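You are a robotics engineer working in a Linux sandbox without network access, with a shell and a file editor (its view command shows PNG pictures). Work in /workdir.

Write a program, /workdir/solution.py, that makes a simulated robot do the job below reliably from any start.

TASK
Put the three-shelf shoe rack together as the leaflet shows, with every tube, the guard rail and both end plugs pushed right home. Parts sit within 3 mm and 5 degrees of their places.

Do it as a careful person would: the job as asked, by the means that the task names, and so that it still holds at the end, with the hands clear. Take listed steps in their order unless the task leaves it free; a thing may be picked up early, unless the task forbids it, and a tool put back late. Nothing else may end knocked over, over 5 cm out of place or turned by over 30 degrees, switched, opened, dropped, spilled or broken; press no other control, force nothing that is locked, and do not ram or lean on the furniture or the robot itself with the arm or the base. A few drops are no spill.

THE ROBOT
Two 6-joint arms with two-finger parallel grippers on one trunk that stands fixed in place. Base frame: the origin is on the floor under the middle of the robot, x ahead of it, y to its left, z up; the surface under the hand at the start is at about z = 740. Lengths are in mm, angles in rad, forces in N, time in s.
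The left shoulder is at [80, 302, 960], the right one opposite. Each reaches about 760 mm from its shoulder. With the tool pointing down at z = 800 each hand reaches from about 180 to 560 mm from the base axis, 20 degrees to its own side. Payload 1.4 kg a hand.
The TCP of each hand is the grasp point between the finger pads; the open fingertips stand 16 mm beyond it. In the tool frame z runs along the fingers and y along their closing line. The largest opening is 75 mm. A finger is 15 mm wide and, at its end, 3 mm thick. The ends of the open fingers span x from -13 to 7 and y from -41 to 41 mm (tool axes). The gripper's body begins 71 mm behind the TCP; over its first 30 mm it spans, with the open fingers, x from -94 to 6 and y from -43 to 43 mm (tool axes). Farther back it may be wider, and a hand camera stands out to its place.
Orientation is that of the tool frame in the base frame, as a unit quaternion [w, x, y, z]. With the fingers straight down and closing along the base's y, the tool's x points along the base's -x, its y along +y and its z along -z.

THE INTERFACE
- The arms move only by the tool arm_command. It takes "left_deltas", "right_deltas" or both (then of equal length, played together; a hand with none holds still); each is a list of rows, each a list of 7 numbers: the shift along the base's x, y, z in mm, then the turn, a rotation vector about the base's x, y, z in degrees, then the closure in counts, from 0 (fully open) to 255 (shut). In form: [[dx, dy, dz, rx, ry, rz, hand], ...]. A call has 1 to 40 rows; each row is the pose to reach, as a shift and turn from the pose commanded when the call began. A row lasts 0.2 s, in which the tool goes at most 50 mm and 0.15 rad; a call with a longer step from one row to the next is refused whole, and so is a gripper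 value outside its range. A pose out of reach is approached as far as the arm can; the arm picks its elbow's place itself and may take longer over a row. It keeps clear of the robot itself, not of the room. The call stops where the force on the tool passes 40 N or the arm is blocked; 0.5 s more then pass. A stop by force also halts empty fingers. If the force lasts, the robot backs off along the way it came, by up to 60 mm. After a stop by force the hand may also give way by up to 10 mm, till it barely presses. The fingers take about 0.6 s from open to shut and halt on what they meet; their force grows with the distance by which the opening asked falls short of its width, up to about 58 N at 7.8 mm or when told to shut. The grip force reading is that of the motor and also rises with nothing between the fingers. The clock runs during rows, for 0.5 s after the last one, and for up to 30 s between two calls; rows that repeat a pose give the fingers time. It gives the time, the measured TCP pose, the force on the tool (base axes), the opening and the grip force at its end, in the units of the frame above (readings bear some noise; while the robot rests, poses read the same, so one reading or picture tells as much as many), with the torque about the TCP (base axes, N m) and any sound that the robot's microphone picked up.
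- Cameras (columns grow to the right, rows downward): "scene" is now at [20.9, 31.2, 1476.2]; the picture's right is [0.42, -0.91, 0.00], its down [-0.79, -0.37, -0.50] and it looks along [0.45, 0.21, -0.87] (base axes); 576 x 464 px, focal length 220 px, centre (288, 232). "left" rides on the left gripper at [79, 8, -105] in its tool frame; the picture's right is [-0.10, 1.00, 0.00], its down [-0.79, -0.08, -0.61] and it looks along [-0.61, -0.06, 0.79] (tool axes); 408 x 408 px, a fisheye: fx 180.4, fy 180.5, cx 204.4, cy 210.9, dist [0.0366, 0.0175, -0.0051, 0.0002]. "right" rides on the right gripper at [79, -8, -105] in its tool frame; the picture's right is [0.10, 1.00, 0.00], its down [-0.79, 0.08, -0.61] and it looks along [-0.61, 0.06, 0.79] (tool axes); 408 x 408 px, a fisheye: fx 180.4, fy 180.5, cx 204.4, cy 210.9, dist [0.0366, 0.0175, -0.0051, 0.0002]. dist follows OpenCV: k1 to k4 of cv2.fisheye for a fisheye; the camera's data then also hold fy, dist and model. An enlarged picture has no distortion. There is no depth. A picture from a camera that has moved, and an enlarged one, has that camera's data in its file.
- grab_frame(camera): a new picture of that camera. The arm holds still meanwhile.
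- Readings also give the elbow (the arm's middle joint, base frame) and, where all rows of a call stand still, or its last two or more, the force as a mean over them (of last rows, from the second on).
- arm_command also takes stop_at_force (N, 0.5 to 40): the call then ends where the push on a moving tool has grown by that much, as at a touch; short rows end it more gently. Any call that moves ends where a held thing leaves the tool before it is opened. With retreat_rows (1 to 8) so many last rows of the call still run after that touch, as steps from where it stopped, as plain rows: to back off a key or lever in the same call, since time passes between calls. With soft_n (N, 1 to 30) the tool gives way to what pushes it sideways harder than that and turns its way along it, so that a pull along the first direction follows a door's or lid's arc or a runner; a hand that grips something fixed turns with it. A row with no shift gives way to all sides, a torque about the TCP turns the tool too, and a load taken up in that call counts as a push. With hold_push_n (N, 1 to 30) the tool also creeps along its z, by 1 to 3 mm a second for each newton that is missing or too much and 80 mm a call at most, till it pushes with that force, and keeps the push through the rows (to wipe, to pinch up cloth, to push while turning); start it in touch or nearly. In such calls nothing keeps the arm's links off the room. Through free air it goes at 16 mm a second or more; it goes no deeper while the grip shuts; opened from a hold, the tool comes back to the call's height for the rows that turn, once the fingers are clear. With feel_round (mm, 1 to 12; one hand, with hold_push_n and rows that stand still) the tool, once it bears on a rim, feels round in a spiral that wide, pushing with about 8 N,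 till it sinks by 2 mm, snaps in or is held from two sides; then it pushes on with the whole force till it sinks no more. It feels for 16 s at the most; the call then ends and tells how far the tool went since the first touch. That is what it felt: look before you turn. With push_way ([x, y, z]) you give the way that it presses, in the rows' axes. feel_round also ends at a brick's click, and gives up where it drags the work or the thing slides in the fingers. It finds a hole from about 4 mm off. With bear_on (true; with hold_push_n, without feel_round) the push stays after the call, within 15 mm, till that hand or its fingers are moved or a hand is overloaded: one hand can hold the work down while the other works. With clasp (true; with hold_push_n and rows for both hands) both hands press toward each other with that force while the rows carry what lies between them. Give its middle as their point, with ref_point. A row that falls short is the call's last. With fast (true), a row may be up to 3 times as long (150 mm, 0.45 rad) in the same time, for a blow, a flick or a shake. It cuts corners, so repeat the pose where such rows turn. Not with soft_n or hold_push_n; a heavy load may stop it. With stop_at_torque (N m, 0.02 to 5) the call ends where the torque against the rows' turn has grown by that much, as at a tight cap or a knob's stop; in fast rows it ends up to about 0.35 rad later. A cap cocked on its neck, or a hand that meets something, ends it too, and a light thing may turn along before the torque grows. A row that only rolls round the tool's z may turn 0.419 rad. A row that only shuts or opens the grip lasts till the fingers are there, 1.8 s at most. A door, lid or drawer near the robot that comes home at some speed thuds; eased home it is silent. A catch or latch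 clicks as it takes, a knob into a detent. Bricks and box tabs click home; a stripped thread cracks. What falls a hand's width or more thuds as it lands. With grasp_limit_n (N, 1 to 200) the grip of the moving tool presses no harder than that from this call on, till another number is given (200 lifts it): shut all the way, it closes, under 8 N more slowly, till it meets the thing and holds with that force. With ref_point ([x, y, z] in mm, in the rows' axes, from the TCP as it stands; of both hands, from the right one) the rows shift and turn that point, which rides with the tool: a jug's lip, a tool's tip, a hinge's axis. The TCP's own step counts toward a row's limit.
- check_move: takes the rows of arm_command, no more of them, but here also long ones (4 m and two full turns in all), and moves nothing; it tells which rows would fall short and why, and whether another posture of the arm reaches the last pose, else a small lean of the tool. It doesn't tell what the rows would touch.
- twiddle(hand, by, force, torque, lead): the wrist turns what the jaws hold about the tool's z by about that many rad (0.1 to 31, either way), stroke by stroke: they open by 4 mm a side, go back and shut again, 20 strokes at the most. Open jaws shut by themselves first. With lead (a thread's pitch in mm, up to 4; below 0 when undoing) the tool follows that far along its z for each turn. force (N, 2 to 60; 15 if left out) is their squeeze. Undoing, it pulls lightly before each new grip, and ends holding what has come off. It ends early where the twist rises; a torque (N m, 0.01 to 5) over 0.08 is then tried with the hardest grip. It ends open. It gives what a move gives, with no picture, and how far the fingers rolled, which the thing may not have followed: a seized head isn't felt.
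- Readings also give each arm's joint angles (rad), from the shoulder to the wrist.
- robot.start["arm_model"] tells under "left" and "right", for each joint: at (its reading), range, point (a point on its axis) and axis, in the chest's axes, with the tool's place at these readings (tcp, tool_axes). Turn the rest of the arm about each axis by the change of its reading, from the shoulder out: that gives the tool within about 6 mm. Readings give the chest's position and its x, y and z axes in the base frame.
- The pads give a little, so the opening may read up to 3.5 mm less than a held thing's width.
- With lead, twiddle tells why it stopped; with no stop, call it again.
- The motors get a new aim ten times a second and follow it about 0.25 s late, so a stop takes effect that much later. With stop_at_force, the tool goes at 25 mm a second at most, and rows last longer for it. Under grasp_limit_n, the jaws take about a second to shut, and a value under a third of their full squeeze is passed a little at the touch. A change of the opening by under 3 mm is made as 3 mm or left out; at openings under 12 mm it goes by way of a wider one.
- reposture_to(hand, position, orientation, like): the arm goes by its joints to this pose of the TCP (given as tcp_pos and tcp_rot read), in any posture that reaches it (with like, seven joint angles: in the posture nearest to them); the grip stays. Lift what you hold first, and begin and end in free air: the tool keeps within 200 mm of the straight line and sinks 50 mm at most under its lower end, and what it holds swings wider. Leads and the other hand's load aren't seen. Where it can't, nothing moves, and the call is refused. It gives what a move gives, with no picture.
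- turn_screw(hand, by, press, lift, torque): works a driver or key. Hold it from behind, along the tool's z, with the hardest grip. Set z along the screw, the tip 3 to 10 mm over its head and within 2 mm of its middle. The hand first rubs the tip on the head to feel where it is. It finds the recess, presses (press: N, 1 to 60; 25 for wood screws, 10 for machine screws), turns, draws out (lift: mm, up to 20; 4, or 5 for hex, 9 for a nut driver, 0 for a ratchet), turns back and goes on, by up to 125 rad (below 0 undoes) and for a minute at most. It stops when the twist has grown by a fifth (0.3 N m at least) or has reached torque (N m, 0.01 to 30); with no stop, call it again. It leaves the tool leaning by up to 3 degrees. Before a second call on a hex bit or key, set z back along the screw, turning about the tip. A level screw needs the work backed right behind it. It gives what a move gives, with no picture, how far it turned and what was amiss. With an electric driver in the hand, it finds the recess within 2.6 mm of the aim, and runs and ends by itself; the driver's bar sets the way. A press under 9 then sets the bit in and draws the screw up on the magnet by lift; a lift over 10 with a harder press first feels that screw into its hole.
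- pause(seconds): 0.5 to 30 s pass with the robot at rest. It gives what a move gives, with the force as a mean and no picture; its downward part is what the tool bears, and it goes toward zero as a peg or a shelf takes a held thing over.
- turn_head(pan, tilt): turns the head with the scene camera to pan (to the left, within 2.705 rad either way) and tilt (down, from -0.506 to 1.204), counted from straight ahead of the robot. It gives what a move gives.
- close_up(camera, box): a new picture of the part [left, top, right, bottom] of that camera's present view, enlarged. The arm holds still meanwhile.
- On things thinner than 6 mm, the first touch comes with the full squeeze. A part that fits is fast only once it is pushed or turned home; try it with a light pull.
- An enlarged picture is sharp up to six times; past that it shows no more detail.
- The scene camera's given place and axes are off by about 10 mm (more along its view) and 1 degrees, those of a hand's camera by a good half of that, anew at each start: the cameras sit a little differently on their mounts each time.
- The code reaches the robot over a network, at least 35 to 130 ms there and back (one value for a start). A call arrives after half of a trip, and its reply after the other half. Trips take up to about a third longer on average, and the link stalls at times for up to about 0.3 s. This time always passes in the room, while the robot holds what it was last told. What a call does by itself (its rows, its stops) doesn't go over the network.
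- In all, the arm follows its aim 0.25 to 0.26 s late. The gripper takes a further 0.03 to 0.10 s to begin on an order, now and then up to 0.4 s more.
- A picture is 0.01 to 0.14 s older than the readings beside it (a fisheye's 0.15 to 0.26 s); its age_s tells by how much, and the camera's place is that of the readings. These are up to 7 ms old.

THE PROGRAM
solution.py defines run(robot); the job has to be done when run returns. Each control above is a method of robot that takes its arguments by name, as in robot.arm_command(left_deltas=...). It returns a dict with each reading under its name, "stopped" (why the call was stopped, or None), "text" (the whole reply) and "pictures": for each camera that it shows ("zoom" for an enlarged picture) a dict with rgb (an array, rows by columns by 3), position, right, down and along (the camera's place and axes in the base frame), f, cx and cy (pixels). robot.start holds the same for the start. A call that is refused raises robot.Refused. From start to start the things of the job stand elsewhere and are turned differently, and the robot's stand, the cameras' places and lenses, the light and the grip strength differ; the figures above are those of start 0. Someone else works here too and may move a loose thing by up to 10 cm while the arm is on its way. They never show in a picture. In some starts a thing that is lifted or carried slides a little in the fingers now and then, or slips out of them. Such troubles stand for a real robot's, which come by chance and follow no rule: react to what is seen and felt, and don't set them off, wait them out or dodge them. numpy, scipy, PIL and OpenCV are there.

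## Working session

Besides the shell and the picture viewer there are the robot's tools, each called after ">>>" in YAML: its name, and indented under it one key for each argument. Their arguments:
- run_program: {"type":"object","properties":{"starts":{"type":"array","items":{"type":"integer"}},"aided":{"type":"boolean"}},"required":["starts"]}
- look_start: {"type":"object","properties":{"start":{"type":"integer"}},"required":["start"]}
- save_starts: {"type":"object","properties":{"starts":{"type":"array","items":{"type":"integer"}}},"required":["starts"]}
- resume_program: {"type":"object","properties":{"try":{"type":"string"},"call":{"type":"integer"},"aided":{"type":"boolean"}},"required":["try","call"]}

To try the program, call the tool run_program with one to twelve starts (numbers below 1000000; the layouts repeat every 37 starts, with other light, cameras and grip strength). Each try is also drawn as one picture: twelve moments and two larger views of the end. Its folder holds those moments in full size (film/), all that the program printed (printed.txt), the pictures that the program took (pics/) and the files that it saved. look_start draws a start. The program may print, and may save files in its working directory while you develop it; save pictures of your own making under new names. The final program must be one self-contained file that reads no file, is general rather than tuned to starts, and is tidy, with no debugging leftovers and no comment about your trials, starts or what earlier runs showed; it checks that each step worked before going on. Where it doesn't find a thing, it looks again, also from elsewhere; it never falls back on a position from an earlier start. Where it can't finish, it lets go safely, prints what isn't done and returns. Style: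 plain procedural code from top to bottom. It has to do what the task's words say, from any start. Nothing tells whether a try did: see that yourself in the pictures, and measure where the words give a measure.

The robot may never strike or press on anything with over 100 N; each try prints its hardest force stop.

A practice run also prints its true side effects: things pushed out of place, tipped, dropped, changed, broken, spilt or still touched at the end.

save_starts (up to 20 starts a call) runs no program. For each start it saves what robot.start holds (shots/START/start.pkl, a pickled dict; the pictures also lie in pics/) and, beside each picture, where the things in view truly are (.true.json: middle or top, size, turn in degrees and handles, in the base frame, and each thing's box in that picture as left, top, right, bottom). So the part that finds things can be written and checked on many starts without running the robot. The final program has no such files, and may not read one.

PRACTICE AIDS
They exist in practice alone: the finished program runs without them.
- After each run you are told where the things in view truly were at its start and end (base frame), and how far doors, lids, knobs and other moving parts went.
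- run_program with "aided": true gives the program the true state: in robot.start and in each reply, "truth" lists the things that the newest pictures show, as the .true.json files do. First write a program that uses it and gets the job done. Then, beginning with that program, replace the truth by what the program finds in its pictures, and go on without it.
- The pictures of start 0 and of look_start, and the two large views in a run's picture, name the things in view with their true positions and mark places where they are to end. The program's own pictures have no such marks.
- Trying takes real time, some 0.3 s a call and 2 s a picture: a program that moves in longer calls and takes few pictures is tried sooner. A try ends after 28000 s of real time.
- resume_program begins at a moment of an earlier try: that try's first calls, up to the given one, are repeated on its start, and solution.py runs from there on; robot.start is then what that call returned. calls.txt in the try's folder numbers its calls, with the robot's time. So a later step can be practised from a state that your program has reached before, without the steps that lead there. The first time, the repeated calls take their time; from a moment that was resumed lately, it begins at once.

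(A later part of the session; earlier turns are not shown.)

>>> run_program:
  starts: [194,195,196,197,198,199,200,201,202,203,204,205]

```text
start 194: the program ran to its end; ended at 1146 s after 590 calls; force stops 0; side effects: none; picture: runs/060_start194/film.png
truly, at the start (base frame, mm): printed rack shelf middle [595.0, 333.0, 759.0], turned -92.0 degrees; printed rack shelf middle [514.0, 746.0, 759.0], turned -2.0 degrees; printed rack shelf middle [500.0, -70.0, 759.0], turned 0.0 degrees; upright rack tube middle [361.0, 285.0, 833.0], turned -90.0 degrees; upright rack tube middle [361.0, 233.0, 833.0], turned -90.0 degrees; upright rack tube middle [360.0, 181.0, 833.0], turned -90.0 degrees; upright rack tube middle [360.0, 129.0, 833.0], turned -90.0 degrees; upright rack tube middle [417.0, 284.0, 833.0], turned -90.0 degrees; upright rack tube middle [417.0, 232.0, 833.0], turned -90.0 degrees; upright rack tube middle [416.0, 181.0, 833.0], turned -90.0 degrees; upright rack tube middle [416.0, 128.0, 833.0], turned -90.0 degrees; stiff rack panel middle [312.0, 456.0, 812.0], turned -90.0 degrees; stiff rack panel middle [349.0, 455.0, 812.0], turned -90.0 degrees; stiff rack panel middle [386.0, 455.0, 812.0], turned -90.0 degrees; stiff rack panel middle [423.0, 455.0, 812.0], turned -90.0 degrees; rack end plug middle [311.0, 251.0, 766.0], turned -90.0 degrees
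truly, at the end (base frame, mm): printed rack shelf middle [566.0, 296.0, 759.0], turned -91.0 degrees; printed rack shelf middle [567.0, 297.0, 926.0], turned -91.0 degrees; printed rack shelf middle [567.0, 297.0, 1093.0], turned -91.0 degrees; stiff rack panel middle [569.0, 508.0, 839.0], turned 179.0 degrees; stiff rack panel middle [564.0, 86.0, 1006.0], turned 179.0 degrees; stiff rack panel middle [569.0, 509.0, 1006.0], turned 179.0 degrees; stiff rack panel middle [565.0, 84.0, 839.0], turned 180.0 degrees; rack end plug middle [451.0, 87.0, 1110.0], turned -77.0 degrees; rack end plug middle [455.0, 510.0, 1110.0], turned -33.0 degrees; bent guard rail middle [681.0, 296.0, 1134.0], turned -91.0 degrees; small red t-shirt middle [471.0, -315.0, 776.0], its own corners (two of the hem, then the upper outer ends) [[475.0, -394.0, 745.0], [467.0, -322.0, 745.0], [569.0, -266.0, 745.0], [394.0, -370.0, 745.0]], the middle of its top edge [494.0, -231.0, 749.0], 20% lying open; washing basket middle [480.0, -318.0, 785.0], turned 0.0 degrees
The rack is put together.

start 195: the program ran to its end; ended at 1140 s after 610 calls; force stops 0; side effects: none; picture: runs/060_start195/film.png
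truly, at the start (base frame, mm): printed rack shelf middle [603.0, 349.0, 759.0], turned -90.0 degrees; printed rack shelf middle [511.0, 759.0, 759.0], turned 0.0 degrees; printed rack shelf middle [523.0, -65.0, 759.0], turned 0.0 degrees; upright rack tube middle [359.0, 294.0, 833.0], turned -90.0 degrees; upright rack tube middle [359.0, 243.0, 833.0], turned -90.0 degrees; upright rack tube middle [359.0, 191.0, 833.0], turned -90.0 degrees; upright rack tube middle [359.0, 138.0, 833.0], turned -90.0 degrees; upright rack tube middle [415.0, 294.0, 833.0], turned -90.0 degrees; upright rack tube middle [415.0, 242.0, 833.0], turned -90.0 degrees; upright rack tube middle [415.0, 191.0, 833.0], turned -90.0 degrees; upright rack tube middle [415.0, 138.0, 833.0], turned -90.0 degrees; stiff rack panel middle [309.0, 465.0, 812.0], turned -90.0 degrees; stiff rack panel middle [346.0, 465.0, 812.0], turned -90.0 degrees; stiff rack panel middle [383.0, 465.0, 812.0], turned -90.0 degrees; stiff rack panel middle [420.0, 465.0, 812.0], turned -90.0 degrees; rack end plug middle [309.0, 260.0, 766.0], turned -90.0 degrees
truly, at the end (base frame, mm): printed rack shelf middle [564.0, 304.0, 759.0], turned -90.0 degrees; printed rack shelf middle [564.0, 304.0, 926.0], turned -91.0 degrees; printed rack shelf middle [564.0, 304.0, 1093.0], turned -91.0 degrees; stiff rack panel middle [566.0, 516.0, 839.0], turned 180.0 degrees; stiff rack panel middle [562.0, 93.0, 1006.0], turned 179.0 degrees; stiff rack panel middle [566.0, 516.0, 1006.0], turned 179.0 degrees; stiff rack panel middle [562.0, 93.0, 839.0], turned 180.0 degrees; rack end plug middle [448.0, 94.0, 1110.0], turned -76.0 degrees; rack end plug middle [452.0, 517.0, 1110.0], turned -33.0 degrees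; bent guard rail middle [678.0, 303.0, 1134.0], turned -91.0 degrees; small red t-shirt middle [471.0, -315.0, 776.0], its own corners (two of the hem, then the upper outer ends) [[475.0, -394.0, 745.0], [467.0, -322.0, 745.0], [569.0, -266.0, 745.0], [394.0, -370.0, 745.0]], the middle of its top edge [494.0, -231.0, 749.0], 20% lying open; washing basket middle [480.0, -318.0, 785.0], turned 0.0 degrees
The rack is put together.

start 196: the program ran to its end; ended at 43 s after 25 calls; force stops 0; side effects: none; picture: runs/060_start196/film.png
truly, at the start (base frame, mm): printed rack shelf middle [604.0, 341.0, 759.0], turned -88.0 degrees; printed rack shelf middle [496.0, 748.0, 759.0], turned 2.0 degrees; printed rack shelf middle [500.0, -70.0, 759.0], turned 0.0 degrees; upright rack tube middle [359.0, 294.0, 833.0], turned -90.0 degrees; upright rack tube middle [359.0, 243.0, 833.0], turned -90.0 degrees; upright rack tube middle [359.0, 191.0, 833.0], turned -90.0 degrees; upright rack tube middle [359.0, 138.0, 833.0], turned -90.0 degrees; upright rack tube middle [415.0, 294.0, 833.0], turned -90.0 degrees; upright rack tube middle [415.0, 242.0, 833.0], turned -90.0 degrees; upright rack tube middle [415.0, 191.0, 833.0], turned -90.0 degrees; upright rack tube middle [415.0, 138.0, 833.0], turned -90.0 degrees; stiff rack panel middle [309.0, 465.0, 812.0], turned -90.0 degrees; stiff rack panel middle [346.0, 465.0, 812.0], turned -90.0 degrees; stiff rack panel middle [383.0, 465.0, 812.0], turned -90.0 degrees; stiff rack panel middle [420.0, 465.0, 812.0], turned -90.0 degrees; rack end plug middle [309.0, 260.0, 766.0], turned -90.0 degrees
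truly, at the end (base frame, mm): printed rack shelf middle [604.0, 341.0, 759.0], turned -88.0 degrees; printed rack shelf middle [496.0, 748.0, 759.0], turned 2.0 degrees; printed rack shelf middle [500.0, -70.0, 759.0], turned 0.0 degrees; upright rack tube middle [359.0, 294.0, 833.0], turned -90.0 degrees; upright rack tube middle [359.0, 243.0, 833.0], turned -90.0 degrees; upright rack tube middle [359.0, 191.0, 833.0], turned -90.0 degrees; upright rack tube middle [359.0, 138.0, 833.0], turned -90.0 degrees; upright rack tube middle [415.0, 294.0, 833.0], turned -90.0 degrees; upright rack tube middle [415.0, 242.0, 833.0], turned -90.0 degrees; upright rack tube middle [415.0, 191.0, 833.0], turned -90.0 degrees; upright rack tube middle [415.0, 138.0, 833.0], turned -90.0 degrees; stiff rack panel middle [309.0, 465.0, 812.0], turned -90.0 degrees; stiff rack panel middle [346.0, 465.0, 812.0], turned -90.0 degrees; stiff rack panel middle [383.0, 465.0, 812.0], turned -90.0 degrees; stiff rack panel middle [420.0, 465.0, 812.0], turned -90.0 degrees; rack end plug middle [309.0, 260.0, 766.0], turned -90.0 degrees
Stopped, as the right arm finds no free way. Not done: the base shelf, the lower tubes, the lower panels, the middle shelf, the upper tubes, the upper panels, the top shelf, the guard rail, the end plugs.
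The right hand stays where it is, as the right arm finds no free way.

start 197: the program ran to its end; ended at 1097 s after 580 calls; force stops 0; side effects: none; picture: runs/060_start197/film.png
truly, at the start (base frame, mm): printed rack shelf middle [664.0, 364.0, 759.0], turned -88.0 degrees; printed rack shelf middle [555.0, 771.0, 759.0], turned 2.0 degrees; printed rack shelf middle [536.0, -66.0, 759.0], turned -1.0 degrees; upright rack tube middle [411.0, 291.0, 833.0], turned -91.0 degrees; upright rack tube middle [410.0, 240.0, 833.0], turned -91.0 degrees; upright rack tube middle [409.0, 188.0, 833.0], turned -91.0 degrees; upright rack tube middle [408.0, 135.0, 833.0], turned -91.0 degrees; upright rack tube middle [467.0, 290.0, 833.0], turned -91.0 degrees; upright rack tube middle [466.0, 238.0, 833.0], turned -91.0 degrees; upright rack tube middle [465.0, 186.0, 833.0], turned -91.0 degrees; upright rack tube middle [464.0, 134.0, 833.0], turned -91.0 degrees; stiff rack panel middle [365.0, 463.0, 812.0], turned -91.0 degrees; stiff rack panel middle [402.0, 462.0, 812.0], turned -91.0 degrees; stiff rack panel middle [439.0, 461.0, 812.0], turned -91.0 degrees; stiff rack panel middle [476.0, 461.0, 812.0], turned -91.0 degrees; rack end plug middle [361.0, 258.0, 766.0], turned -91.0 degrees
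truly, at the end (base frame, mm): printed rack shelf middle [621.0, 300.0, 759.0], turned -90.0 degrees; printed rack shelf middle [622.0, 299.0, 926.0], turned -90.0 degrees; printed rack shelf middle [622.0, 299.0, 1093.0], turned -90.0 degrees; stiff rack panel middle [623.0, 512.0, 839.0], turned 180.0 degrees; stiff rack panel middle [623.0, 510.0, 1006.0], turned 180.0 degrees; stiff rack panel middle [621.0, 88.0, 1006.0], turned 180.0 degrees; stiff rack panel middle [620.0, 88.0, 839.0], turned 180.0 degrees; rack end plug middle [510.0, 511.0, 1110.0], turned -55.0 degrees; rack end plug middle [507.0, 88.0, 1110.0], turned -94.0 degrees; bent guard rail middle [736.0, 298.0, 1134.0], turned -90.0 degrees; small red t-shirt middle [521.0, -315.0, 776.0], its own corners (two of the hem, then the upper outer ends) [[525.0, -394.0, 745.0], [517.0, -322.0, 745.0], [619.0, -266.0, 745.0], [444.0, -370.0, 745.0]], the middle of its top edge [544.0, -231.0, 749.0], 20% lying open
The rack is put together.

start 198: the program ran to its end; ended at 49 s after 28 calls; force stops 0; side effects: none; picture: runs/060_start198/film.png
truly, at the start (base frame, mm): printed rack shelf middle [618.0, 348.0, 759.0], turned -92.0 degrees; printed rack shelf middle [535.0, 761.0, 759.0], turned -2.0 degrees; printed rack shelf middle [491.0, -70.0, 759.0], turned 0.0 degrees; upright rack tube middle [359.0, 294.0, 833.0], turned -90.0 degrees; upright rack tube middle [359.0, 243.0, 833.0], turned -90.0 degrees; upright rack tube middle [359.0, 191.0, 833.0], turned -90.0 degrees; upright rack tube middle [359.0, 138.0, 833.0], turned -90.0 degrees; upright rack tube middle [415.0, 294.0, 833.0], turned -90.0 degrees; upright rack tube middle [415.0, 242.0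, 833.0], turned -90.0 degrees; upright rack tube middle [415.0, 191.0, 833.0], turned -90.0 degrees; upright rack tube middle [415.0, 138.0, 833.0], turned -90.0 degrees; stiff rack panel middle [309.0, 465.0, 812.0], turned -90.0 degrees; stiff rack panel middle [346.0, 465.0, 812.0], turned -90.0 degrees; stiff rack panel middle [383.0, 465.0, 812.0], turned -90.0 degrees; stiff rack panel middle [420.0, 465.0, 812.0], turned -90.0 degrees; rack end plug middle [309.0, 260.0, 766.0], turned -90.0 degrees
truly, at the end (base frame, mm): printed rack shelf middle [618.0, 348.0, 759.0], turned -92.0 degrees; printed rack shelf middle [535.0, 761.0, 759.0], turned -2.0 degrees; printed rack shelf middle [491.0, -70.0, 759.0], turned 0.0 degrees; upright rack tube middle [359.0, 294.0, 833.0], turned -90.0 degrees; upright rack tube middle [359.0, 243.0, 833.0], turned -90.0 degrees; upright rack tube middle [359.0, 191.0, 833.0], turned -90.0 degrees; upright rack tube middle [359.0, 138.0, 833.0], turned -90.0 degrees; upright rack tube middle [415.0, 294.0, 833.0], turned -90.0 degrees; upright rack tube middle [415.0, 242.0, 833.0], turned -90.0 degrees; upright rack tube middle [415.0, 191.0, 833.0], turned -90.0 degrees; upright rack tube middle [415.0, 138.0, 833.0], turned -90.0 degrees; stiff rack panel middle [309.0, 465.0, 812.0], turned -90.0 degrees; stiff rack panel middle [346.0, 465.0, 812.0], turned -90.0 degrees; stiff rack panel middle [383.0, 465.0, 812.0], turned -90.0 degrees; stiff rack panel middle [420.0, 465.0, 812.0], turned -90.0 degrees; rack end plug middle [309.0, 260.0, 766.0], turned -90.0 degrees
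Stopped, as the right arm finds no free way. Not done: the base shelf, the lower tubes, the lower panels, the middle shelf, the upper tubes, the upper panels, the top shelf, the guard rail, the end plugs.
The right hand stays where it is, as the right arm finds no free way.

start 199: the program ran to its end; ended at 1131 s after 584 calls; force stops 0; side effects: none; picture: runs/060_start199/film.png
truly, at the start (base frame, mm): printed rack shelf middle [613.0, 347.0, 759.0], turned -89.0 degrees; printed rack shelf middle [513.0, 755.0, 759.0], turned 1.0 degrees; printed rack shelf middle [490.0, -65.0, 759.0], turned 2.0 degrees; upright rack tube middle [364.0, 303.0, 833.0], turned -91.0 degrees; upright rack tube middle [363.0, 251.0, 833.0], turned -91.0 degrees; upright rack tube middle [362.0, 199.0, 833.0], turned -91.0 degrees; upright rack tube middle [361.0, 147.0, 833.0], turned -91.0 degrees; upright rack tube middle [420.0, 301.0, 833.0], turned -91.0 degrees; upright rack tube middle [419.0, 249.0, 833.0], turned -91.0 degrees; upright rack tube middle [418.0, 198.0, 833.0], turned -91.0 degrees; upright rack tube middle [417.0, 145.0, 833.0], turned -91.0 degrees; stiff rack panel middle [318.0, 474.0, 812.0], turned -91.0 degrees; stiff rack panel middle [355.0, 473.0, 812.0], turned -91.0 degrees; stiff rack panel middle [392.0, 473.0, 812.0], turned -91.0 degrees; stiff rack panel middle [429.0, 472.0, 812.0], turned -91.0 degrees; rack end plug middle [313.0, 269.0, 766.0], turned -91.0 degrees
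truly, at the end (base frame, mm): printed rack shelf middle [578.0, 294.0, 759.0], turned -91.0 degrees; printed rack shelf middle [578.0, 294.0, 926.0], turned -91.0 degrees; printed rack shelf middle [579.0, 294.0, 1093.0], turned -91.0 degrees; upright rack tube middle [467.0, 507.0, 1009.0], turned -66.0 degrees; stiff rack panel middle [580.0, 506.0, 839.0], turned 179.0 degrees; stiff rack panel middle [581.0, 506.0, 1006.0], turned 179.0 degrees; stiff rack panel middle [576.0, 82.0, 1006.0], turned 179.0 degrees; stiff rack panel middle [575.0, 83.0, 839.0], turned 179.0 degrees; rack end plug middle [462.0, 84.0, 1110.0], turned -81.0 degrees; rack end plug middle [467.0, 507.0, 1110.0], turned -34.0 degrees; bent guard rail middle [692.0, 292.0, 1134.0], turned -91.0 degrees; small red t-shirt middle [471.0, -315.0, 776.0], its own corners (two of the hem, then the upper outer ends) [[475.0, -394.0, 745.0], [467.0, -322.0, 745.0], [569.0, -266.0, 745.0], [394.0, -370.0, 745.0]], the middle of its top edge [494.0, -231.0, 749.0], 20% lying open; washing basket middle [480.0, -318.0, 785.0], turned 0.0 degrees
The rack is put together.

start 200: the program ran to its end; ended at 1119 s after 562 calls; force stops 0; side effects: none; picture: runs/060_start200/film.png
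truly, at the start (base frame, mm): printed rack shelf middle [595.0, 340.0, 759.0], turned -90.0 degrees; printed rack shelf middle [500.0, 750.0, 759.0], turned 0.0 degrees; printed rack shelf middle [500.0, -70.0, 759.0], turned 0.0 degrees; upright rack tube middle [359.0, 294.0, 833.0], turned -90.0 degrees; upright rack tube middle [359.0, 243.0, 833.0], turned -90.0 degrees; upright rack tube middle [359.0, 191.0, 833.0], turned -90.0 degrees; upright rack tube middle [359.0, 138.0, 833.0], turned -90.0 degrees; upright rack tube middle [415.0, 294.0, 833.0], turned -90.0 degrees; upright rack tube middle [415.0, 242.0, 833.0], turned -90.0 degrees; upright rack tube middle [415.0, 191.0, 833.0], turned -90.0 degrees; upright rack tube middle [415.0, 138.0, 833.0], turned -90.0 degrees; stiff rack panel middle [309.0, 465.0, 812.0], turned -90.0 degrees; stiff rack panel middle [346.0, 465.0, 812.0], turned -90.0 degrees; stiff rack panel middle [383.0, 465.0, 812.0], turned -90.0 degrees; stiff rack panel middle [420.0, 465.0, 812.0], turned -90.0 degrees; rack end plug middle [309.0, 260.0, 766.0], turned -90.0 degrees
truly, at the end (base frame, mm): printed rack shelf middle [574.0, 296.0, 759.0], turned -90.0 degrees; printed rack shelf middle [574.0, 296.0, 926.0], turned -90.0 degrees; printed rack shelf middle [575.0, 296.0, 1093.0], turned -91.0 degrees; upright rack tube middle [462.0, 508.0, 1009.0], turned -77.0 degrees; stiff rack panel middle [576.0, 508.0, 839.0], turned 180.0 degrees; stiff rack panel middle [576.0, 508.0, 1006.0], turned 179.0 degrees; stiff rack panel middle [572.0, 84.0, 1006.0], turned 180.0 degrees; stiff rack panel middle [573.0, 84.0, 839.0], turned 180.0 degrees; rack end plug middle [463.0, 509.0, 1110.0], turned -33.0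 degrees; rack end plug middle [458.0, 86.0, 1110.0], turned -75.0 degrees; bent guard rail middle [688.0, 295.0, 1134.0], turned -91.0 degrees; small red t-shirt middle [471.0, -315.0, 776.0], its own corners (two of the hem, then the upper outer ends) [[475.0, -394.0, 745.0], [467.0, -322.0, 745.0], [569.0, -266.0, 745.0], [394.0, -370.0, 745.0]], the middle of its top edge [494.0, -231.0, 749.0], 20% lying open; washing basket middle [480.0, -318.0, 785.0], turned 0.0 degrees
The rack is put together.

start 201: the program ran to its end; ended at 1212 s after 658 calls; force stops 0; side effects: none; picture: runs/060_start201/film.png
truly, at the start (base frame, mm): printed rack shelf middle [551.0, 353.0, 759.0], turned -93.0 degrees; printed rack shelf middle [479.0, 768.0, 759.0], turned -3.0 degrees; printed rack shelf middle [452.0, -65.0, 759.0], turned 0.0 degrees; upright rack tube middle [309.0, 294.0, 833.0], turned -90.0 degrees; upright rack tube middle [309.0, 243.0, 833.0], turned -90.0 degrees; upright rack tube middle [309.0, 191.0, 833.0], turned -90.0 degrees; upright rack tube middle [309.0, 138.0, 833.0], turned -90.0 degrees; upright rack tube middle [365.0, 294.0, 833.0], turned -90.0 degrees; upright rack tube middle [365.0, 242.0, 833.0], turned -90.0 degrees; upright rack tube middle [365.0, 191.0, 833.0], turned -90.0 degrees; upright rack tube middle [365.0, 138.0, 833.0], turned -90.0 degrees; stiff rack panel middle [266.0, 465.0, 813.0], turned -90.0 degrees; stiff rack panel middle [296.0, 465.0, 812.0], turned -90.0 degrees; stiff rack panel middle [333.0, 465.0, 812.0], turned -90.0 degrees; stiff rack panel middle [370.0, 465.0, 812.0], turned -90.0 degrees; rack end plug middle [259.0, 260.0, 766.0], turned -90.0 degrees
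truly, at the end (base frame, mm): printed rack shelf middle [550.0, 303.0, 759.0], turned -90.0 degrees; printed rack shelf middle [551.0, 303.0, 926.0], turned -90.0 degrees; printed rack shelf middle [551.0, 303.0, 1093.0], turned -90.0 degrees; upright rack tube middle [664.0, 91.0, 842.0], turned -121.0 degrees; upright rack tube middle [665.0, 514.0, 842.0], turned -70.0 degrees; upright rack tube middle [664.0, 91.0, 1009.0], turned -41.0 degrees; upright rack tube middle [436.0, 93.0, 1009.0], turned -87.0 degrees; upright rack tube middle [436.0, 92.0, 842.0], turned -105.0 degrees; upright rack tube middle [437.0, 515.0, 842.0], turned 5.0 degrees; upright rack tube middle [666.0, 514.0, 1009.0], turned -33.0 degrees; upright rack tube middle [438.0, 516.0, 1009.0], turned -43.0 degrees; stiff rack panel middle [552.0, 515.0, 839.0], turned 180.0 degrees; stiff rack panel middle [552.0, 515.0, 1006.0], turned 180.0 degrees; stiff rack panel middle [550.0, 91.0, 1006.0], turned 180.0 degrees; stiff rack panel middle [550.0, 91.0, 839.0], turned 180.0 degrees; rack end plug middle [439.0, 516.0, 1110.0], turned -1.0 degrees
The rack is put together.

start 202: the program ran to its end; ended at 1132 s after 589 calls; force stops 0; side effects: none; picture: runs/060_start202/film.png
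truly, at the start (base frame, mm): printed rack shelf middle [605.0, 354.0, 759.0], turned -92.0 degrees; printed rack shelf middle [526.0, 767.0, 759.0], turned -2.0 degrees; printed rack shelf middle [475.0, -60.0, 759.0], turned 0.0 degrees; upright rack tube middle [359.0, 294.0, 833.0], turned -90.0 degrees; upright rack tube middle [359.0, 243.0, 833.0], turned -90.0 degrees; upright rack tube middle [359.0, 191.0, 833.0], turned -90.0 degrees; upright rack tube middle [359.0, 138.0, 833.0], turned -90.0 degrees; upright rack tube middle [415.0, 294.0, 833.0], turned -90.0 degrees; upright rack tube middle [415.0, 242.0, 833.0], turned -90.0 degrees; upright rack tube middle [415.0, 191.0, 833.0], turned -90.0 degrees; upright rack tube middle [415.0, 138.0, 833.0], turned -90.0 degrees; stiff rack panel middle [309.0, 465.0, 812.0], turned -90.0 degrees; stiff rack panel middle [346.0, 465.0, 812.0], turned -90.0 degrees; stiff rack panel middle [383.0, 465.0, 812.0], turned -90.0 degrees; stiff rack panel middle [420.0, 465.0, 812.0], turned -90.0 degrees; rack end plug middle [309.0, 260.0, 766.0], turned -90.0 degrees
truly, at the end (base frame, mm): printed rack shelf middle [572.0, 303.0, 759.0], turned -90.0 degrees; printed rack shelf middle [573.0, 304.0, 926.0], turned -91.0 degrees; printed rack shelf middle [573.0, 304.0, 1093.0], turned -91.0 degrees; stiff rack panel middle [575.0, 515.0, 839.0], turned 179.0 degrees; stiff rack panel middle [575.0, 516.0, 1006.0], turned 179.0 degrees; stiff rack panel middle [571.0, 92.0, 1006.0], turned 179.0 degrees; stiff rack panel middle [570.0, 92.0, 839.0], turned 180.0 degrees; rack end plug middle [457.0, 94.0, 1110.0], turned -79.0 degrees; rack end plug middle [461.0, 517.0, 1110.0], turned -32.0 degrees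; bent guard rail middle [687.0, 303.0, 1134.0], turned -91.0 degrees; small red t-shirt middle [471.0, -315.0, 776.0], its own corners (two of the hem, then the upper outer ends) [[475.0, -394.0, 745.0], [467.0, -322.0, 745.0], [569.0, -266.0, 745.0], [394.0, -370.0, 745.0]], the middle of its top edge [494.0, -231.0, 749.0], 20% lying open; washing basket middle [480.0, -318.0, 785.0], turned 0.0 degrees
The rack is put together.

start 203: the program ran to its end; ended at 1137 s after 601 calls; force stops 0; side effects: none; picture: runs/060_start203/film.png
truly, at the start (base frame, mm): printed rack shelf middle [598.0, 349.0, 759.0], turned -91.0 degrees; printed rack shelf middle [510.0, 760.0, 759.0], turned -1.0 degrees; printed rack shelf middle [500.0, -70.0, 759.0], turned 0.0 degrees; upright rack tube middle [359.0, 294.0, 833.0], turned -90.0 degrees; upright rack tube middle [359.0, 243.0, 833.0], turned -90.0 degrees; upright rack tube middle [359.0, 191.0, 833.0], turned -90.0 degrees; upright rack tube middle [359.0, 138.0, 833.0], turned -90.0 degrees; upright rack tube middle [415.0, 294.0, 833.0], turned -90.0 degrees; upright rack tube middle [415.0, 242.0, 833.0], turned -90.0 degrees; upright rack tube middle [415.0, 191.0, 833.0], turned -90.0 degrees; upright rack tube middle [415.0, 138.0, 833.0], turned -90.0 degrees; stiff rack panel middle [309.0, 465.0, 812.0], turned -90.0 degrees; stiff rack panel middle [346.0, 465.0, 812.0], turned -90.0 degrees; stiff rack panel middle [383.0, 465.0, 812.0], turned -90.0 degrees; stiff rack panel middle [420.0, 465.0, 812.0], turned -90.0 degrees; rack end plug middle [309.0, 260.0, 766.0], turned -90.0 degrees
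truly, at the end (base frame, mm): printed rack shelf middle [566.0, 306.0, 759.0], turned -89.0 degrees; printed rack shelf middle [566.0, 306.0, 926.0], turned -90.0 degrees; printed rack shelf middle [566.0, 307.0, 1093.0], turned -90.0 degrees; stiff rack panel middle [565.0, 518.0, 839.0], turned -180.0 degrees; stiff rack panel middle [566.0, 95.0, 1006.0], turned -180.0 degrees; stiff rack panel middle [565.0, 518.0, 1006.0], turned -180.0 degrees; stiff rack panel middle [567.0, 95.0, 839.0], turned -180.0 degrees; rack end plug middle [453.0, 95.0, 1110.0], turned -77.0 degrees; rack end plug middle [451.0, 518.0, 1110.0], turned -31.0 degrees; bent guard rail middle [680.0, 307.0, 1134.0], turned -90.0 degrees; small red t-shirt middle [471.0, -315.0, 776.0], its own corners (two of the hem, then the upper outer ends) [[475.0, -394.0, 745.0], [467.0, -322.0, 745.0], [569.0, -266.0, 745.0], [394.0, -370.0, 745.0]], the middle of its top edge [494.0, -231.0, 749.0], 20% lying open; washing basket middle [480.0, -318.0, 785.0], turned 0.0 degrees
The rack is put together.

start 204: the program ran to its end; ended at 51 s after 28 calls; force stops 0; side effects: none; picture: runs/060_start204/film.png
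truly, at the start (base frame, mm): printed rack shelf middle [615.0, 331.0, 759.0], turned -90.0 degrees; printed rack shelf middle [521.0, 741.0, 759.0], turned 0.0 degrees; printed rack shelf middle [500.0, -70.0, 759.0], turned 0.0 degrees; upright rack tube middle [365.0, 284.0, 833.0], turned -90.0 degrees; upright rack tube middle [365.0, 233.0, 833.0], turned -90.0 degrees; upright rack tube middle [365.0, 181.0, 833.0], turned -90.0 degrees; upright rack tube middle [365.0, 128.0, 833.0], turned -90.0 degrees; upright rack tube middle [421.0, 284.0, 833.0], turned -90.0 degrees; upright rack tube middle [421.0, 232.0, 833.0], turned -90.0 degrees; upright rack tube middle [421.0, 181.0, 833.0], turned -90.0 degrees; upright rack tube middle [421.0, 128.0, 833.0], turned -90.0 degrees; stiff rack panel middle [314.0, 455.0, 812.0], turned -90.0 degrees; stiff rack panel middle [351.0, 455.0, 812.0], turned -90.0 degrees; stiff rack panel middle [388.0, 455.0, 812.0], turned -90.0 degrees; stiff rack panel middle [425.0, 455.0, 812.0], turned -90.0 degrees; rack end plug middle [315.0, 250.0, 766.0], turned -90.0 degrees
truly, at the end (base frame, mm): printed rack shelf middle [615.0, 331.0, 759.0], turned -90.0 degrees; printed rack shelf middle [521.0, 741.0, 759.0], turned 0.0 degrees; printed rack shelf middle [500.0, -70.0, 759.0], turned 0.0 degrees; upright rack tube middle [365.0, 284.0, 833.0], turned -90.0 degrees; upright rack tube middle [365.0, 233.0, 833.0], turned -90.0 degrees; upright rack tube middle [365.0, 181.0, 833.0], turned -90.0 degrees; upright rack tube middle [365.0, 128.0, 833.0], turned -90.0 degrees; upright rack tube middle [421.0, 284.0, 833.0], turned -90.0 degrees; upright rack tube middle [421.0, 232.0, 833.0], turned -90.0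 degrees; upright rack tube middle [421.0, 181.0, 833.0], turned -90.0 degrees; upright rack tube middle [421.0, 128.0, 833.0], turned -90.0 degrees; stiff rack panel middle [314.0, 455.0, 812.0], turned -90.0 degrees; stiff rack panel middle [351.0, 455.0, 812.0], turned -90.0 degrees; stiff rack panel middle [388.0, 455.0, 812.0], turned -90.0 degrees; stiff rack panel middle [425.0, 455.0, 812.0], turned -90.0 degrees; rack end plug middle [315.0, 250.0, 766.0], turned -90.0 degrees
Stopped, as the right arm finds no free way. Not done: the base shelf, the lower tubes, the lower panels, the middle shelf, the upper tubes, the upper panels, the top shelf, the guard rail, the end plugs.
The right hand stays where it is, as the right arm finds no free way.

start 205: the program ran to its end; ended at 1126 s after 566 calls; force stops 0; side effects: none; picture: runs/060_start205/film.png
truly, at the start (base frame, mm): printed rack shelf middle [595.0, 340.0, 759.0], turned -90.0 degrees; printed rack shelf middle [500.0, 750.0, 759.0], turned 0.0 degrees; printed rack shelf middle [465.0, -61.0, 759.0], turned -1.0 degrees; upright rack tube middle [359.0, 294.0, 833.0], turned -90.0 degrees; upright rack tube middle [359.0, 243.0, 833.0], turned -90.0 degrees; upright rack tube middle [359.0, 191.0, 833.0], turned -90.0 degrees; upright rack tube middle [359.0, 138.0, 833.0], turned -90.0 degrees; upright rack tube middle [415.0, 294.0, 833.0], turned -90.0 degrees; upright rack tube middle [415.0, 242.0, 833.0], turned -90.0 degrees; upright rack tube middle [415.0, 191.0, 833.0], turned -90.0 degrees; upright rack tube middle [415.0, 138.0, 833.0], turned -90.0 degrees; stiff rack panel middle [309.0, 465.0, 812.0], turned -90.0 degrees; stiff rack panel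 middle [346.0, 465.0, 812.0], turned -90.0 degrees; stiff rack panel middle [383.0, 465.0, 812.0], turned -90.0 degrees; stiff rack panel middle [420.0, 465.0, 812.0], turned -90.0 degrees; rack end plug middle [309.0, 260.0, 766.0], turned -90.0 degrees
truly, at the end (base frame, mm): printed rack shelf middle [563.0, 295.0, 759.0], turned -90.0 degrees; printed rack shelf middle [563.0, 295.0, 926.0], turned -90.0 degrees; printed rack shelf middle [563.0, 295.0, 1093.0], turned -90.0 degrees; stiff rack panel middle [564.0, 506.0, 839.0], turned 180.0 degrees; stiff rack panel middle [564.0, 507.0, 1006.0], turned 180.0 degrees; stiff rack panel middle [562.0, 83.0, 1006.0], turned 180.0 degrees; stiff rack panel middle [562.0, 83.0, 839.0], turned 180.0 degrees; rack end plug middle [448.0, 84.0, 1110.0], turned -81.0 degrees; rack end plug middle [451.0, 507.0, 1110.0], turned -34.0 degrees; bent guard rail middle [677.0, 294.0, 1134.0], turned -90.0 degrees; small red t-shirt middle [471.0, -315.0, 776.0], its own corners (two of the hem, then the upper outer ends) [[475.0, -394.0, 745.0], [467.0, -322.0, 745.0], [569.0, -266.0, 745.0], [394.0, -370.0, 745.0]], the middle of its top edge [494.0, -231.0, 749.0], 20% lying open; washing basket middle [480.0, -318.0, 785.0], turned 0.0 degrees
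The rack is put together.
```

```bash
cd /workdir && for s in 196 198 204; do echo == $s; tail -6 runs/060_start$s/trace.txt | cut -c1-200; done; for s in 194 195 197 199 200 201 202 203 205; do echo == $s; grep "MISHAP\|failed\|  !\|Traceback\|STOP\|tight route\|missed by" runs/060_start$s/trace.txt | cut -c1-150; done; cat tmp/o2.py | head -30
```

```text
== 196
[17 26s] locate right 2 204 [-8.06 10.73  3.55  2.51  2.51 -2.73]
[17 26s]   tight route [12] 10 24 922 [9.21 9.89]
[21 33s] locate right 2 152 [ 1.24 -2.8  -3.77  0.07 -0.01  0.14]
[21 33s]   tight route [12] 3 3 1093 [ 8.27 10.05]
[25 42s] locate right 2 209 [-2.89  0.39  0.99  0.13 -0.4  -0.54]
[25 42s] STOP the right arm finds no free way
== 198
[20 34s] locate right 1 60 [4.07 3.43 2.09 0.6  0.43 0.36]
[20 34s]   tight route [11] 6 7 970 [10.23 12.11]
[24 41s] locate right 2 235 [-1.56  0.98  3.51 -0.33 -0.47 -0.56]
[24 41s]   tight route [13] 4 6 1268 [11.8   7.91]
[28 48s] locate right 2 195 [0.57 1.78 1.77 0.04 0.19 0.33]
[28 48s] STOP the right arm finds no free way
== 204
[20 34s] locate right 1 70 [-3.66 -2.79  1.73  0.43  0.11  0.41]
[20 34s]   tight route [9] 9 9 864 [11.98 13.79]
[24 42s] locate right 2 223 [-1.96  0.67  3.46 -0.2  -0.39 -0.41]
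[24 42s]   tight route [12] 4 6 1211 [12.82  9.  ]
[28 50s] locate right 2 202 [1.48 1.24 2.88 0.18 0.13 0.37]
[28 50s] STOP the right arm finds no free way
== 194
[0 0s]   tight route [8] 29 72 1494 [18.17 12.54]
[1 7s]   tight route [6] 108 86 1113 [13.78 30.95]
[13 16s]   tight route [8] 6 4 1236 [12.54 13.88]
[17 25s]   tight route [11] 10 21 882 [ 9.85 10.73]
[20 32s]   tight route [8] 18 21 825 [12.69 14.7 ]
[24 40s]   tight route [9] 25 39 1024 [16.28 12.06]
[28 48s]   tight route [9] 7 6 1149 [12.03 14.72]
[31 55s]   tight route [8] 8 6 954 [15.69 13.04]
[36 66s]   tight route [5] 105 197 618 [18.43 15.11]
[39 73s]   tight route [7] 21 11 793 [15.01 13.55]
[42 82s]   tight route [10] 3 2 1007 [12.22 11.45]
[45 89s]   tight route [12] 3 3 1080 [8.51 9.3 ]
[48 94s]   tight route [11] 5 9 1147 [10.04  9.93]
[50 100s]   tight route [10] 5 3 1023 [ 9.81 13.52]
[53 105s]   tight route [11] 8 7 1192 [13.84  9.54]
[56 110s]   tight route [11] 112 316 1646 [ 9.61 28.03]
[73 146s]   missed by left [-1.52  1.12 -4.19] [ 0.18  0.3  -0.05]
[89 173s]   missed by left [-0.92 -1.81 -4.56] [-0.65  0.12 -0.23]
[90 174s]   missed by left [0.18 3.14 3.12] [-0.07 -0.11  0.27]
[258 471s]   missed by left [-4.85 -1.35  0.74] [-0.15  0.22  0.68]
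[382 713s]   missed by left [-0.47 -0.55  4.09] [0.32 0.09 0.19]
[399 741s]   missed by left [ 1.19 -1.46  5.3 ] [-0.3  -0.15  0.28]
[414 761s]   missed by left [-0.27  2.   -5.18] [ 0.56  0.77 -0.13]
[428 789s]   missed by left [2.35 0.43 3.43] [ 0.   -0.91 -0.12]
[463 882s]   missed by left [-0.05  2.86 -3.64] [0.21 0.38 0.28]
== 195
[0 0s]   tight route [8] 28 67 1445 [17.71 12.49]
[1 7s]   tight route [7] 91 74 1228 [12.99 30.92]
[2 15s]   missed by left [1.52 0.54 4.88] [ 0.19 -0.11 -0.28]
[13 16s]   tight route [8] 6 4 1250 [12.49 13.82]
[17 26s]   tight route [4] 114 53 483 [16.76 17.54]
[25 40s]   tight route [3] 110 97 664 [22.11 17.96]
[29 47s]   tight route [5] 91 115 916 [16.38 18.88]
[32 55s]   tight route [4] 107 105 753 [19.21 16.83]
[34 66s]   missed by left [-1.76  1.77 -5.83] [-0.21  0.61  0.61]
[37 66s]   tight route [5] 119 111 567 [19.39 15.97]
[40 72s]   tight route [6] 21 11 731 [15.77 14.57]
[43 81s]   tight route [8] 8 9 924 [13.48 12.72]
[46 87s]   tight route [10] 7 15 927 [11.11 12.01]
[49 93s]   tight route [8] 5 6 1000 [12.66 12.53]
[51 98s]   tight route [8] 25 27 872 [12.38 16.14]
[52 104s]   missed by left [-2.22  3.75  2.73] [0.02 0.26 0.12]
[54 104s]   tight route [8] 23 25 1042 [16.54 12.13]
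[57 110s]   tight route [9] 125 120 1529 [12.01 30.49]
[86 161s]   missed by left [-1.78 -0.98 -3.57] [-0.07  0.16 -0.19]
[94 173s]   missed by left [-1.58 -1.11 -3.64] [-0.06  0.17 -0.07]
[97 180s]   missed by left [2.9  3.28 3.96] [ 0.11 -0.03  0.46]
[221 390s]   missed by left [-2.07 -0.3  -4.1 ] [ 0.51  0.49 -0.18]
[238 428s]   missed by left [ 2.73 -3.49  1.53] [-0.1  -0.31 -0.32]
[272 492s]   missed by left [-0.8  -3.29  2.31] [ 0.28  0.12 -0.29]
[333 601s]   tight route [0, 0, 0, 1] 34 37 991 [12.05  3.1 ]
[342 620s]   missed by left [ 3.89  3.27 -0.22] [ 0.01 -0.07  0.14]
[343 626s]   missed by left [-4.41 -5.01 -1.86] [-0.06 -0.03 -0.66]
[347 628s]   missed by left [1.92 2.17 3.21] [0.08 0.1  0.26]
[380 693s]   missed by left [0.05 1.04 4.04] [0.43 0.01 0.23]
[415 748s] MISHAP no panel is found that can be brought to the rack
[439 774s]   tight route [0, 0, 0, 0, 0] 12 46 1692 [50.67 21.96]
[463 833s]   missed by right [2.62 1.95 2.98] [0.56 0.01 0.28]
[475 850s]   tight route [0, 0, 0, 0] 31 97 917 [29.96 21.64]
[481 874s]   missed by left [-1.5   3.46 -3.31] [0.39 0.12 0.43]
[489 891s]   missed by right [-0.22  2.16  4.46] [ 0.31  0.02 -0.07]
[489 891s]   tight route [0, 0, 0, 0, 0] 27 177 1867 [ 2.18 30.64]
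[500 926s]   missed by left [ 0.8  -0.52  6.28] [0.6  0.3  0.06]
[525 972s]   missed by left [-2.95 -0.43 -3.24] [0.38 0.08 0.55]
[608 1140s]   missed by left [-2.13 -0.45  4.84] [ 0.4  -0.1  -0.22]
== 197
[0 0s]   tight route [9] 27 67 1514 [18.12 12.38]
[1 7s]   tight route [7] 96 81 1252 [12.85 30.83]
[13 15s]   tight route [9] 6 4 1309 [12.38 13.74]
[32 54s]   tight route [2] 142 78 692 [30.84 17.64]
[39 66s]   tight route [5] 69 49 645 [17.38 16.  ]
[42 75s]   tight route [5] 18 11 777 [16.51 15.65]
[45 82s]   tight route [9] 3 3 873 [11.94 12.66]
[48 87s]   tight route [8] 6 4 1037 [12.81 12.81]
[50 93s]   tight route [8] 16 19 905 [12.32 16.  ]
[53 98s]   tight route [10] 9 19 1119 [15.38 11.03]
[56 104s]   tight route [10] 119 352 1576 [10.9  29.63]
[77 147s]   missed by left [-0.7  -2.21  4.69] [ 0.11 -0.19 -0.31]
[83 156s]   tight route [7, 0] 98 91 1516 [14.16 16.88]
[84 162s]   missed by left [-0.15 -2.    3.59] [-0.23  0.18 -0.29]
[161 299s]   missed by left [ 3.07 -1.67  2.28] [ 0.11 -0.2  -0.33]
[307 569s]   tight route [0, 0, 0, 1] 33 37 1138 [10.16 12.47]
[375 695s]   missed by left [ 0.04 -2.1   4.53] [-0.46 -0.31 -0.19]
[388 712s]   missed by left [-0.5   0.02 -4.11] [ 0.34  0.58 -0.15]
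[406 754s]   missed by left [-1.1  -1.37  4.49] [ 0.15 -0.27  0.21]
[432 801s]   tight route [0, 0, 0, 0] 29 81 708 [30.99 19.87]
[438 825s]   missed by left [-1.72  2.39 -2.87] [0.35 0.15 0.2 ]
[469 887s]   missed by right [ 0.2  -2.07 -3.61] [-0.26 -0.04  0.15]
[482 905s]   missed by right [ 0.03 -1.1  -5.64] [-0.63  0.36 -0.08]
[483 911s]   missed by right [-0.56  0.04  5.93] [ 0.36 -0.23  0.02]
== 199
[0 0s]   tight route [8] 29 73 1502 [18.2  12.48]
[1 7s]   tight route [7] 95 84 1272 [12.93 30.97]
[13 16s]   tight route [8] 6 4 1245 [12.48 13.84]
[17 25s]   tight route [3] 127 38 414 [18.26 19.23]
[28 44s]   tight route [5] 88 200 946 [15.62 18.56]
[31 53s]   tight route [5] 90 117 759 [18.7  15.84]
[39 70s]   tight route [4] 106 63 574 [18.66 17.25]
[40 79s]   missed by left [-0.24  0.17  4.19] [ 0.06 -0.13 -0.2 ]
[42 79s]   tight route [5] 35 16 736 [17.12 16.2 ]
[45 86s]   tight route [8] 5 3 806 [13.22 13.87]
[48 91s]   tight route [7] 10 12 912 [14.14 14.11]
[50 97s]   tight route [7] 53 78 801 [13.79 17.42]
[53 102s]   tight route [7] 74 122 927 [18.25 14.07]
[56 109s]   tight route [7] 108 98 1388 [13.59 32.24]
[73 140s]   missed by left [3.01 2.45 3.6 ] [ 0.08 -0.36  0.1 ]
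[243 434s]   missed by left [-4.25 -1.55 -4.35] [-0.52  0.82  0.06]
[293 540s]   missed by left [-0.75 -2.53 -3.81] [ 0.16  0.17 -0.31]
[381 700s]   missed by left [ 2.23 -2.68  2.6 ] [-0.28 -0.21  0.04]
[396 722s]   missed by left [-1.32  0.33 -4.73] [ 0.32  1.11 -0.16]
[447 840s]   tight route [0, 11] 145 287 2506 [178.61  17.02]
== 200
[1 4s]   tight route [6] 102 85 1131 [13.78 31.26]
[13 14s]   tight route [8] 12 14 1201 [12.78 14.15]
[25 38s]   tight route [5] 120 280 803 [20.22 15.86]
[29 48s]   tight route [9] 13 12 1157 [11.88 14.82]
[32 54s]   tight route [7] 18 47 905 [16.27 13.36]
[68 124s]   missed by left [-4.2  -0.4  -8.79] [-0.42  1.01  0.13]
[70 126s]   missed by left [3.56 0.63 9.3 ] [ 0.51 -1.19  0.02]
[74 133s]   missed by left [1.4  0.4  4.15] [ 0.06 -0.12  0.02]
[135 247s]   missed by left [-0.89 -1.15  4.18] [ 0.23 -0.36 -0.43]
[139 250s]   missed by left [ 0.1  -0.31 -4.28] [-0.36  0.68  0.5 ]
[223 413s]   missed by left [ 1.28 -1.03  4.14] [ 0.06 -0.5  -0.11]
[260 483s]   missed by left [ 0.24 -1.67 -5.18] [-0.03  0.21 -0.13]
[443 864s]   missed by right [11.64  9.07  1.28] [ 1.94 -2.5  -0.06]
[444 868s]   missed by right [-10.52  -6.74   0.53] [-0.81  2.21 -1.07]
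[444 868s]   tight route [0, 0, 0, 0] 30 182 1788 [22.71 30.58]
== 201
[0 0s]   tight route [8] 8 22 1042 [12.57 12.57]
[1 5s]   tight route [7] 150 133 1312 [12.78 30.98]
[13 16s]   tight route [8] 5 3 1177 [12.57 13.93]
[37 60s]   tight route [5] 120 146 558 [19.05 16.08]
[40 67s]   tight route [9] 11 6 866 [13.66 12.29]
[43 76s]   tight route [6] 4 2 809 [15.36 14.53]
[45 82s]   tight route [6] 15 3 728 [14.53 15.44]
[49 87s]   tight route [8] 7 6 926 [13.36 13.17]
[51 94s]   tight route [8] 35 59 834 [12.76 16.51]
[54 99s]   tight route [8] 28 57 1013 [16.68 12.37]
[56 106s]   tight route [9] 132 124 1521 [11.95 30.4 ]
[77 142s]   missed by left [2.33 2.56 2.61] [-0.23 -0.4  -0.11]
[84 154s]   missed by left [-1.26  4.16  1.64] [ 0.16  0.56 -0.24]
[199 354s]   missed by left [ 4.23 -1.13  1.38] [-0.11 -0.8  -0.03]
[202 358s]   missed by left [-0.95 -0.07 -4.04] [0.07 0.85 0.05]
[205 360s]   missed by left [-0.49  0.71  4.34] [-0.43 -0.21  0.32]
[261 466s]   ! arm_command stopped in row 6 (left hand): the held thing left the tool; the commanded pose is now the measured one ['stopped in row 6 (
[261 466s] MISHAP a part slipped out of the left hand
[291 497s]   ! arm_command stopped in row 6 (left hand): the held thing left the tool; the commanded pose is now the measured one ['stopped in row 6 (
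[291 497s] MISHAP a part slipped out of the left hand
[315 518s]   missed by left [2.19 2.75 3.94] [ 0.13 -0.37 -0.08]
[333 554s]   missed by left [ 0.55  0.25 -4.13] [ 0.12  0.5  -0.63]
[431 738s]   missed by left [-0.26 -0.02 -4.29] [-0.24  0.42  0.19]
[453 777s]   missed by left [-0.35  0.12  5.23] [-0.16 -0.67 -0.12]
[500 863s]   missed by left [ 0.41 -0.09 -5.27] [-0.57  0.68  0.25]
[528 948s]   tight route [0, 0, 1, 0, 0, 0] 23 133 2127 [ 0.24 30.65]
== 202
[0 0s]   tight route [9] 28 67 1445 [17.64 12.42]
[1 7s]   tight route [8] 143 131 1383 [12.5 30.8]
[13 18s]   tight route [9] 6 4 1240 [12.42 13.76]
[17 27s]   tight route [7] 22 40 681 [13.37 14.25]
[21 35s]   tight route [4] 105 71 605 [16.39 18.25]
[25 44s]   tight route [7] 47 79 930 [17.56 13.54]
[26 51s]   missed by right [-2.73 -1.25 -2.79] [-0.34  0.47 -0.12]
[29 51s]   tight route [8] 14 12 1113 [12.78 15.33]
[32 58s]   tight route [8] 8 6 963 [15.74 13.24]
[34 68s]   missed by left [-3.11  2.01  2.48] [ 0.64 -0.16  0.21]
[43 81s]   tight route [5] 20 10 720 [16.86 16.16]
[46 88s]   tight route [8] 9 23 826 [12.75 13.69]
[49 93s]   tight route [7] 17 18 903 [14.4  14.27]
[51 99s]   tight route [7] 43 40 806 [13.38 17.18]
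[54 104s]   tight route [7] 47 91 992 [17.72 13.2 ]
[56 111s]   tight route [8] 121 113 1458 [13.07 31.42]
[81 157s]   missed by left [-1.13 -1.68 -4.48] [-0.4   0.55 -0.21]
[85 163s]   missed by left [-2.52 -2.22 -4.73] [-0.24  0.29  0.12]
[148 277s]   missed by left [ 2.7  -2.27  4.65] [ 0.07 -0.42  0.12]
[152 280s]   missed by left [-0.51  1.5  -4.49] [-0.38  0.68  0.06]
[212 382s]   missed by left [-0.61  1.83  4.08] [-0.25 -0.43  0.35]
[229 417s]   missed by left [-0.6   2.03  3.9 ] [-0.12 -0.18  0.25]
[252 459s]   missed by left [-2.24  1.21 -3.98] [ 0.03  0.51 -0.04]
[270 498s]   missed by left [-2.48 -3.41 -0.5 ] [ 0.15  0.4  -0.46]
[272 501s]   missed by left [1.94 2.69 2.69] [-0.19 -0.32  0.31]
[329 604s]   tight route [0, 0, 0, 2] 29 41 1202 [ 8.81 11.43]
[344 634s]   missed by left [-0.85  0.53 -3.9 ] [-0.49  0.31  0.  ]
[373 687s]   missed by left [ 2.43  0.81 -3.82] [ 0.   -0.04  0.24]
[393 725s]   missed by left [ 3.75 -1.96  1.31] [-0.42 -0.48  0.24]
[412 752s]   tight route [0, 5] 144 269 1628 [178.86  12.21]
[435 803s]   missed by left [-1.57 -0.15 -3.89] [-0.57  0.82  0.46]
[436 808s]   missed by left [ 0.36 -0.96  4.13] [ 0.06  0.43 -0.28]
[487 924s]   missed by right [ 2.08  3.11 -3.1 ] [ 0.24 -0.04  0.16]
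== 203
[0 0s]   tight route [8] 35 89 1455 [18.1  12.66]
[1 8s]   tight route [7] 91 75 1258 [12.99 31.05]
[13 16s]   tight route [8] 6 4 1234 [12.66 14.01]
[17 27s]   tight route [7] 22 23 678 [13.53 14.43]
[20 34s]   tight route [11] 4 4 989 [10.04 11.91]
[24 42s]   tight route [12] 4 6 1228 [12.35  8.62]
[25 49s]   missed by right [-0.3  -0.54 -6.54] [-0.24  0.79 -0.05]
[28 49s]   tight route [15] 3 2 1526 [5.88 8.27]
[29 56s]   missed by right [ 1.54 -0.82  5.71] [ 0.08 -0.46  0.58]
[31 56s]   tight route [14] 4 5 1372 [8.81 6.53]
[49 94s]   missed by left [ 1.02 -0.48  5.37] [-0.06 -0.49  0.01]
[75 136s]   missed by left [-1.49  2.22 -5.29] [0.46 0.12 0.16]
[78 140s]   missed by left [ 2.62 -3.5   2.94] [-0.71 -0.26 -0.29]
[90 166s]   missed by left [ 4.21 -0.62  4.95] [-0.13 -0.06  0.15]
[94 169s]   missed by left [-3.02  0.29 -3.77] [ 0.01  0.37 -0.31]
[184 325s]   missed by left [-2.69  0.28 -3.05] [0.14 0.16 0.2 ]
[186 327s]   missed by left [ 2.08 -0.14  3.77] [-0.01 -0.05 -0.01]
[212 374s]   missed by left [-3.62  1.3  -1.28] [0.41 0.65 0.04]
[262 473s]   missed by left [ 1.86 -0.17  4.17] [-0.   -0.51 -0.13]
[270 485s]   missed by left [-1.28  1.46 -7.29] [-0.1   0.74  0.28]
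[284 521s]   missed by left [0.   1.6  5.92] [-0.18 -0.67  0.25]
[288 524s]   missed by left [-1.24  0.63 -3.89] [ 0.06  0.49 -0.23]
[361 665s]   missed by left [ 0.52 -1.22  4.19] [ 0.5  -0.17 -0.04]
[414 759s]   missed by left [ 3.12 -2.68  0.36] [-0.16 -0.03 -0.37]
[426 784s]   missed by left [ 0.35 -0.69  4.66] [ 0.71  0.1  -0.19]
[441 817s]   tight route [0, 0, 0, 0] 30 102 820 [38.76 17.57]
[512 979s]   missed by left [  1.38   0.17 -20.51] [-1.11  2.77  0.25]
[515 981s]   missed by left [-0.95 -0.35  3.9 ] [-0.2  -0.04  0.09]
[525 991s]   missed by left [ 0.66 -0.    9.97] [ 1.28 -2.3  -0.25]
[547 1026s]   missed by left [-4.36 -0.75 -1.36] [0.24 0.26 0.06]
[569 1075s]   missed by left [-0.19  0.06  4.29] [ 0.72 -0.04  0.21]
== 205
[0 0s]   tight route [8] 30 73 1437 [17.85 12.63]
[13 14s]   tight route [8] 8 6 1229 [12.63 13.96]
[17 25s]   tight route [6] 34 21 602 [14.65 15.4 ]
[21 32s]   tight route [8] 22 30 808 [13.03 15.  ]
[25 41s]   tight route [9] 11 14 1047 [15.57 11.71]
[29 48s]   tight route [12] 6 12 1366 [ 8.61 11.14]
[30 54s]   missed by right [2.01 0.82 3.48] [ 0.18 -0.14  0.15]
[32 54s]   tight route [12] 5 5 1222 [11.26  8.85]
[37 65s]   tight route [3] 109 60 443 [21.42 18.01]
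[40 71s]   tight route [5] 45 28 682 [16.88 15.39]
[43 80s]   tight route [3] 129 58 628 [18.65 17.8 ]
[46 86s]   tight route [6] 22 21 682 [15.14 15.97]
[49 92s]   tight route [5] 49 27 768 [16.56 16.47]
[51 98s]   tight route [4] 99 66 660 [16.29 20.15]
[54 103s]   tight route [4] 122 181 773 [21.09 16.6 ]
[56 110s]   tight route [5] 118 85 1236 [16.45 35.47]
[277 521s]   missed by left [ 0.05 -0.3  -4.13] [ 0.36  0.58 -0.37]
[344 653s]   tight route [1, 1] 92 48 938 [22.16  6.78]
[441 844s]   tight route [0, 0, 0, 0] 27 97 1254 [20.89 18.77]
[454 885s]   tight route [0, 0, 0, 0] 22 112 1911 [ 4.29 30.64]cat: tmp/o2.py: No such file or directory
```

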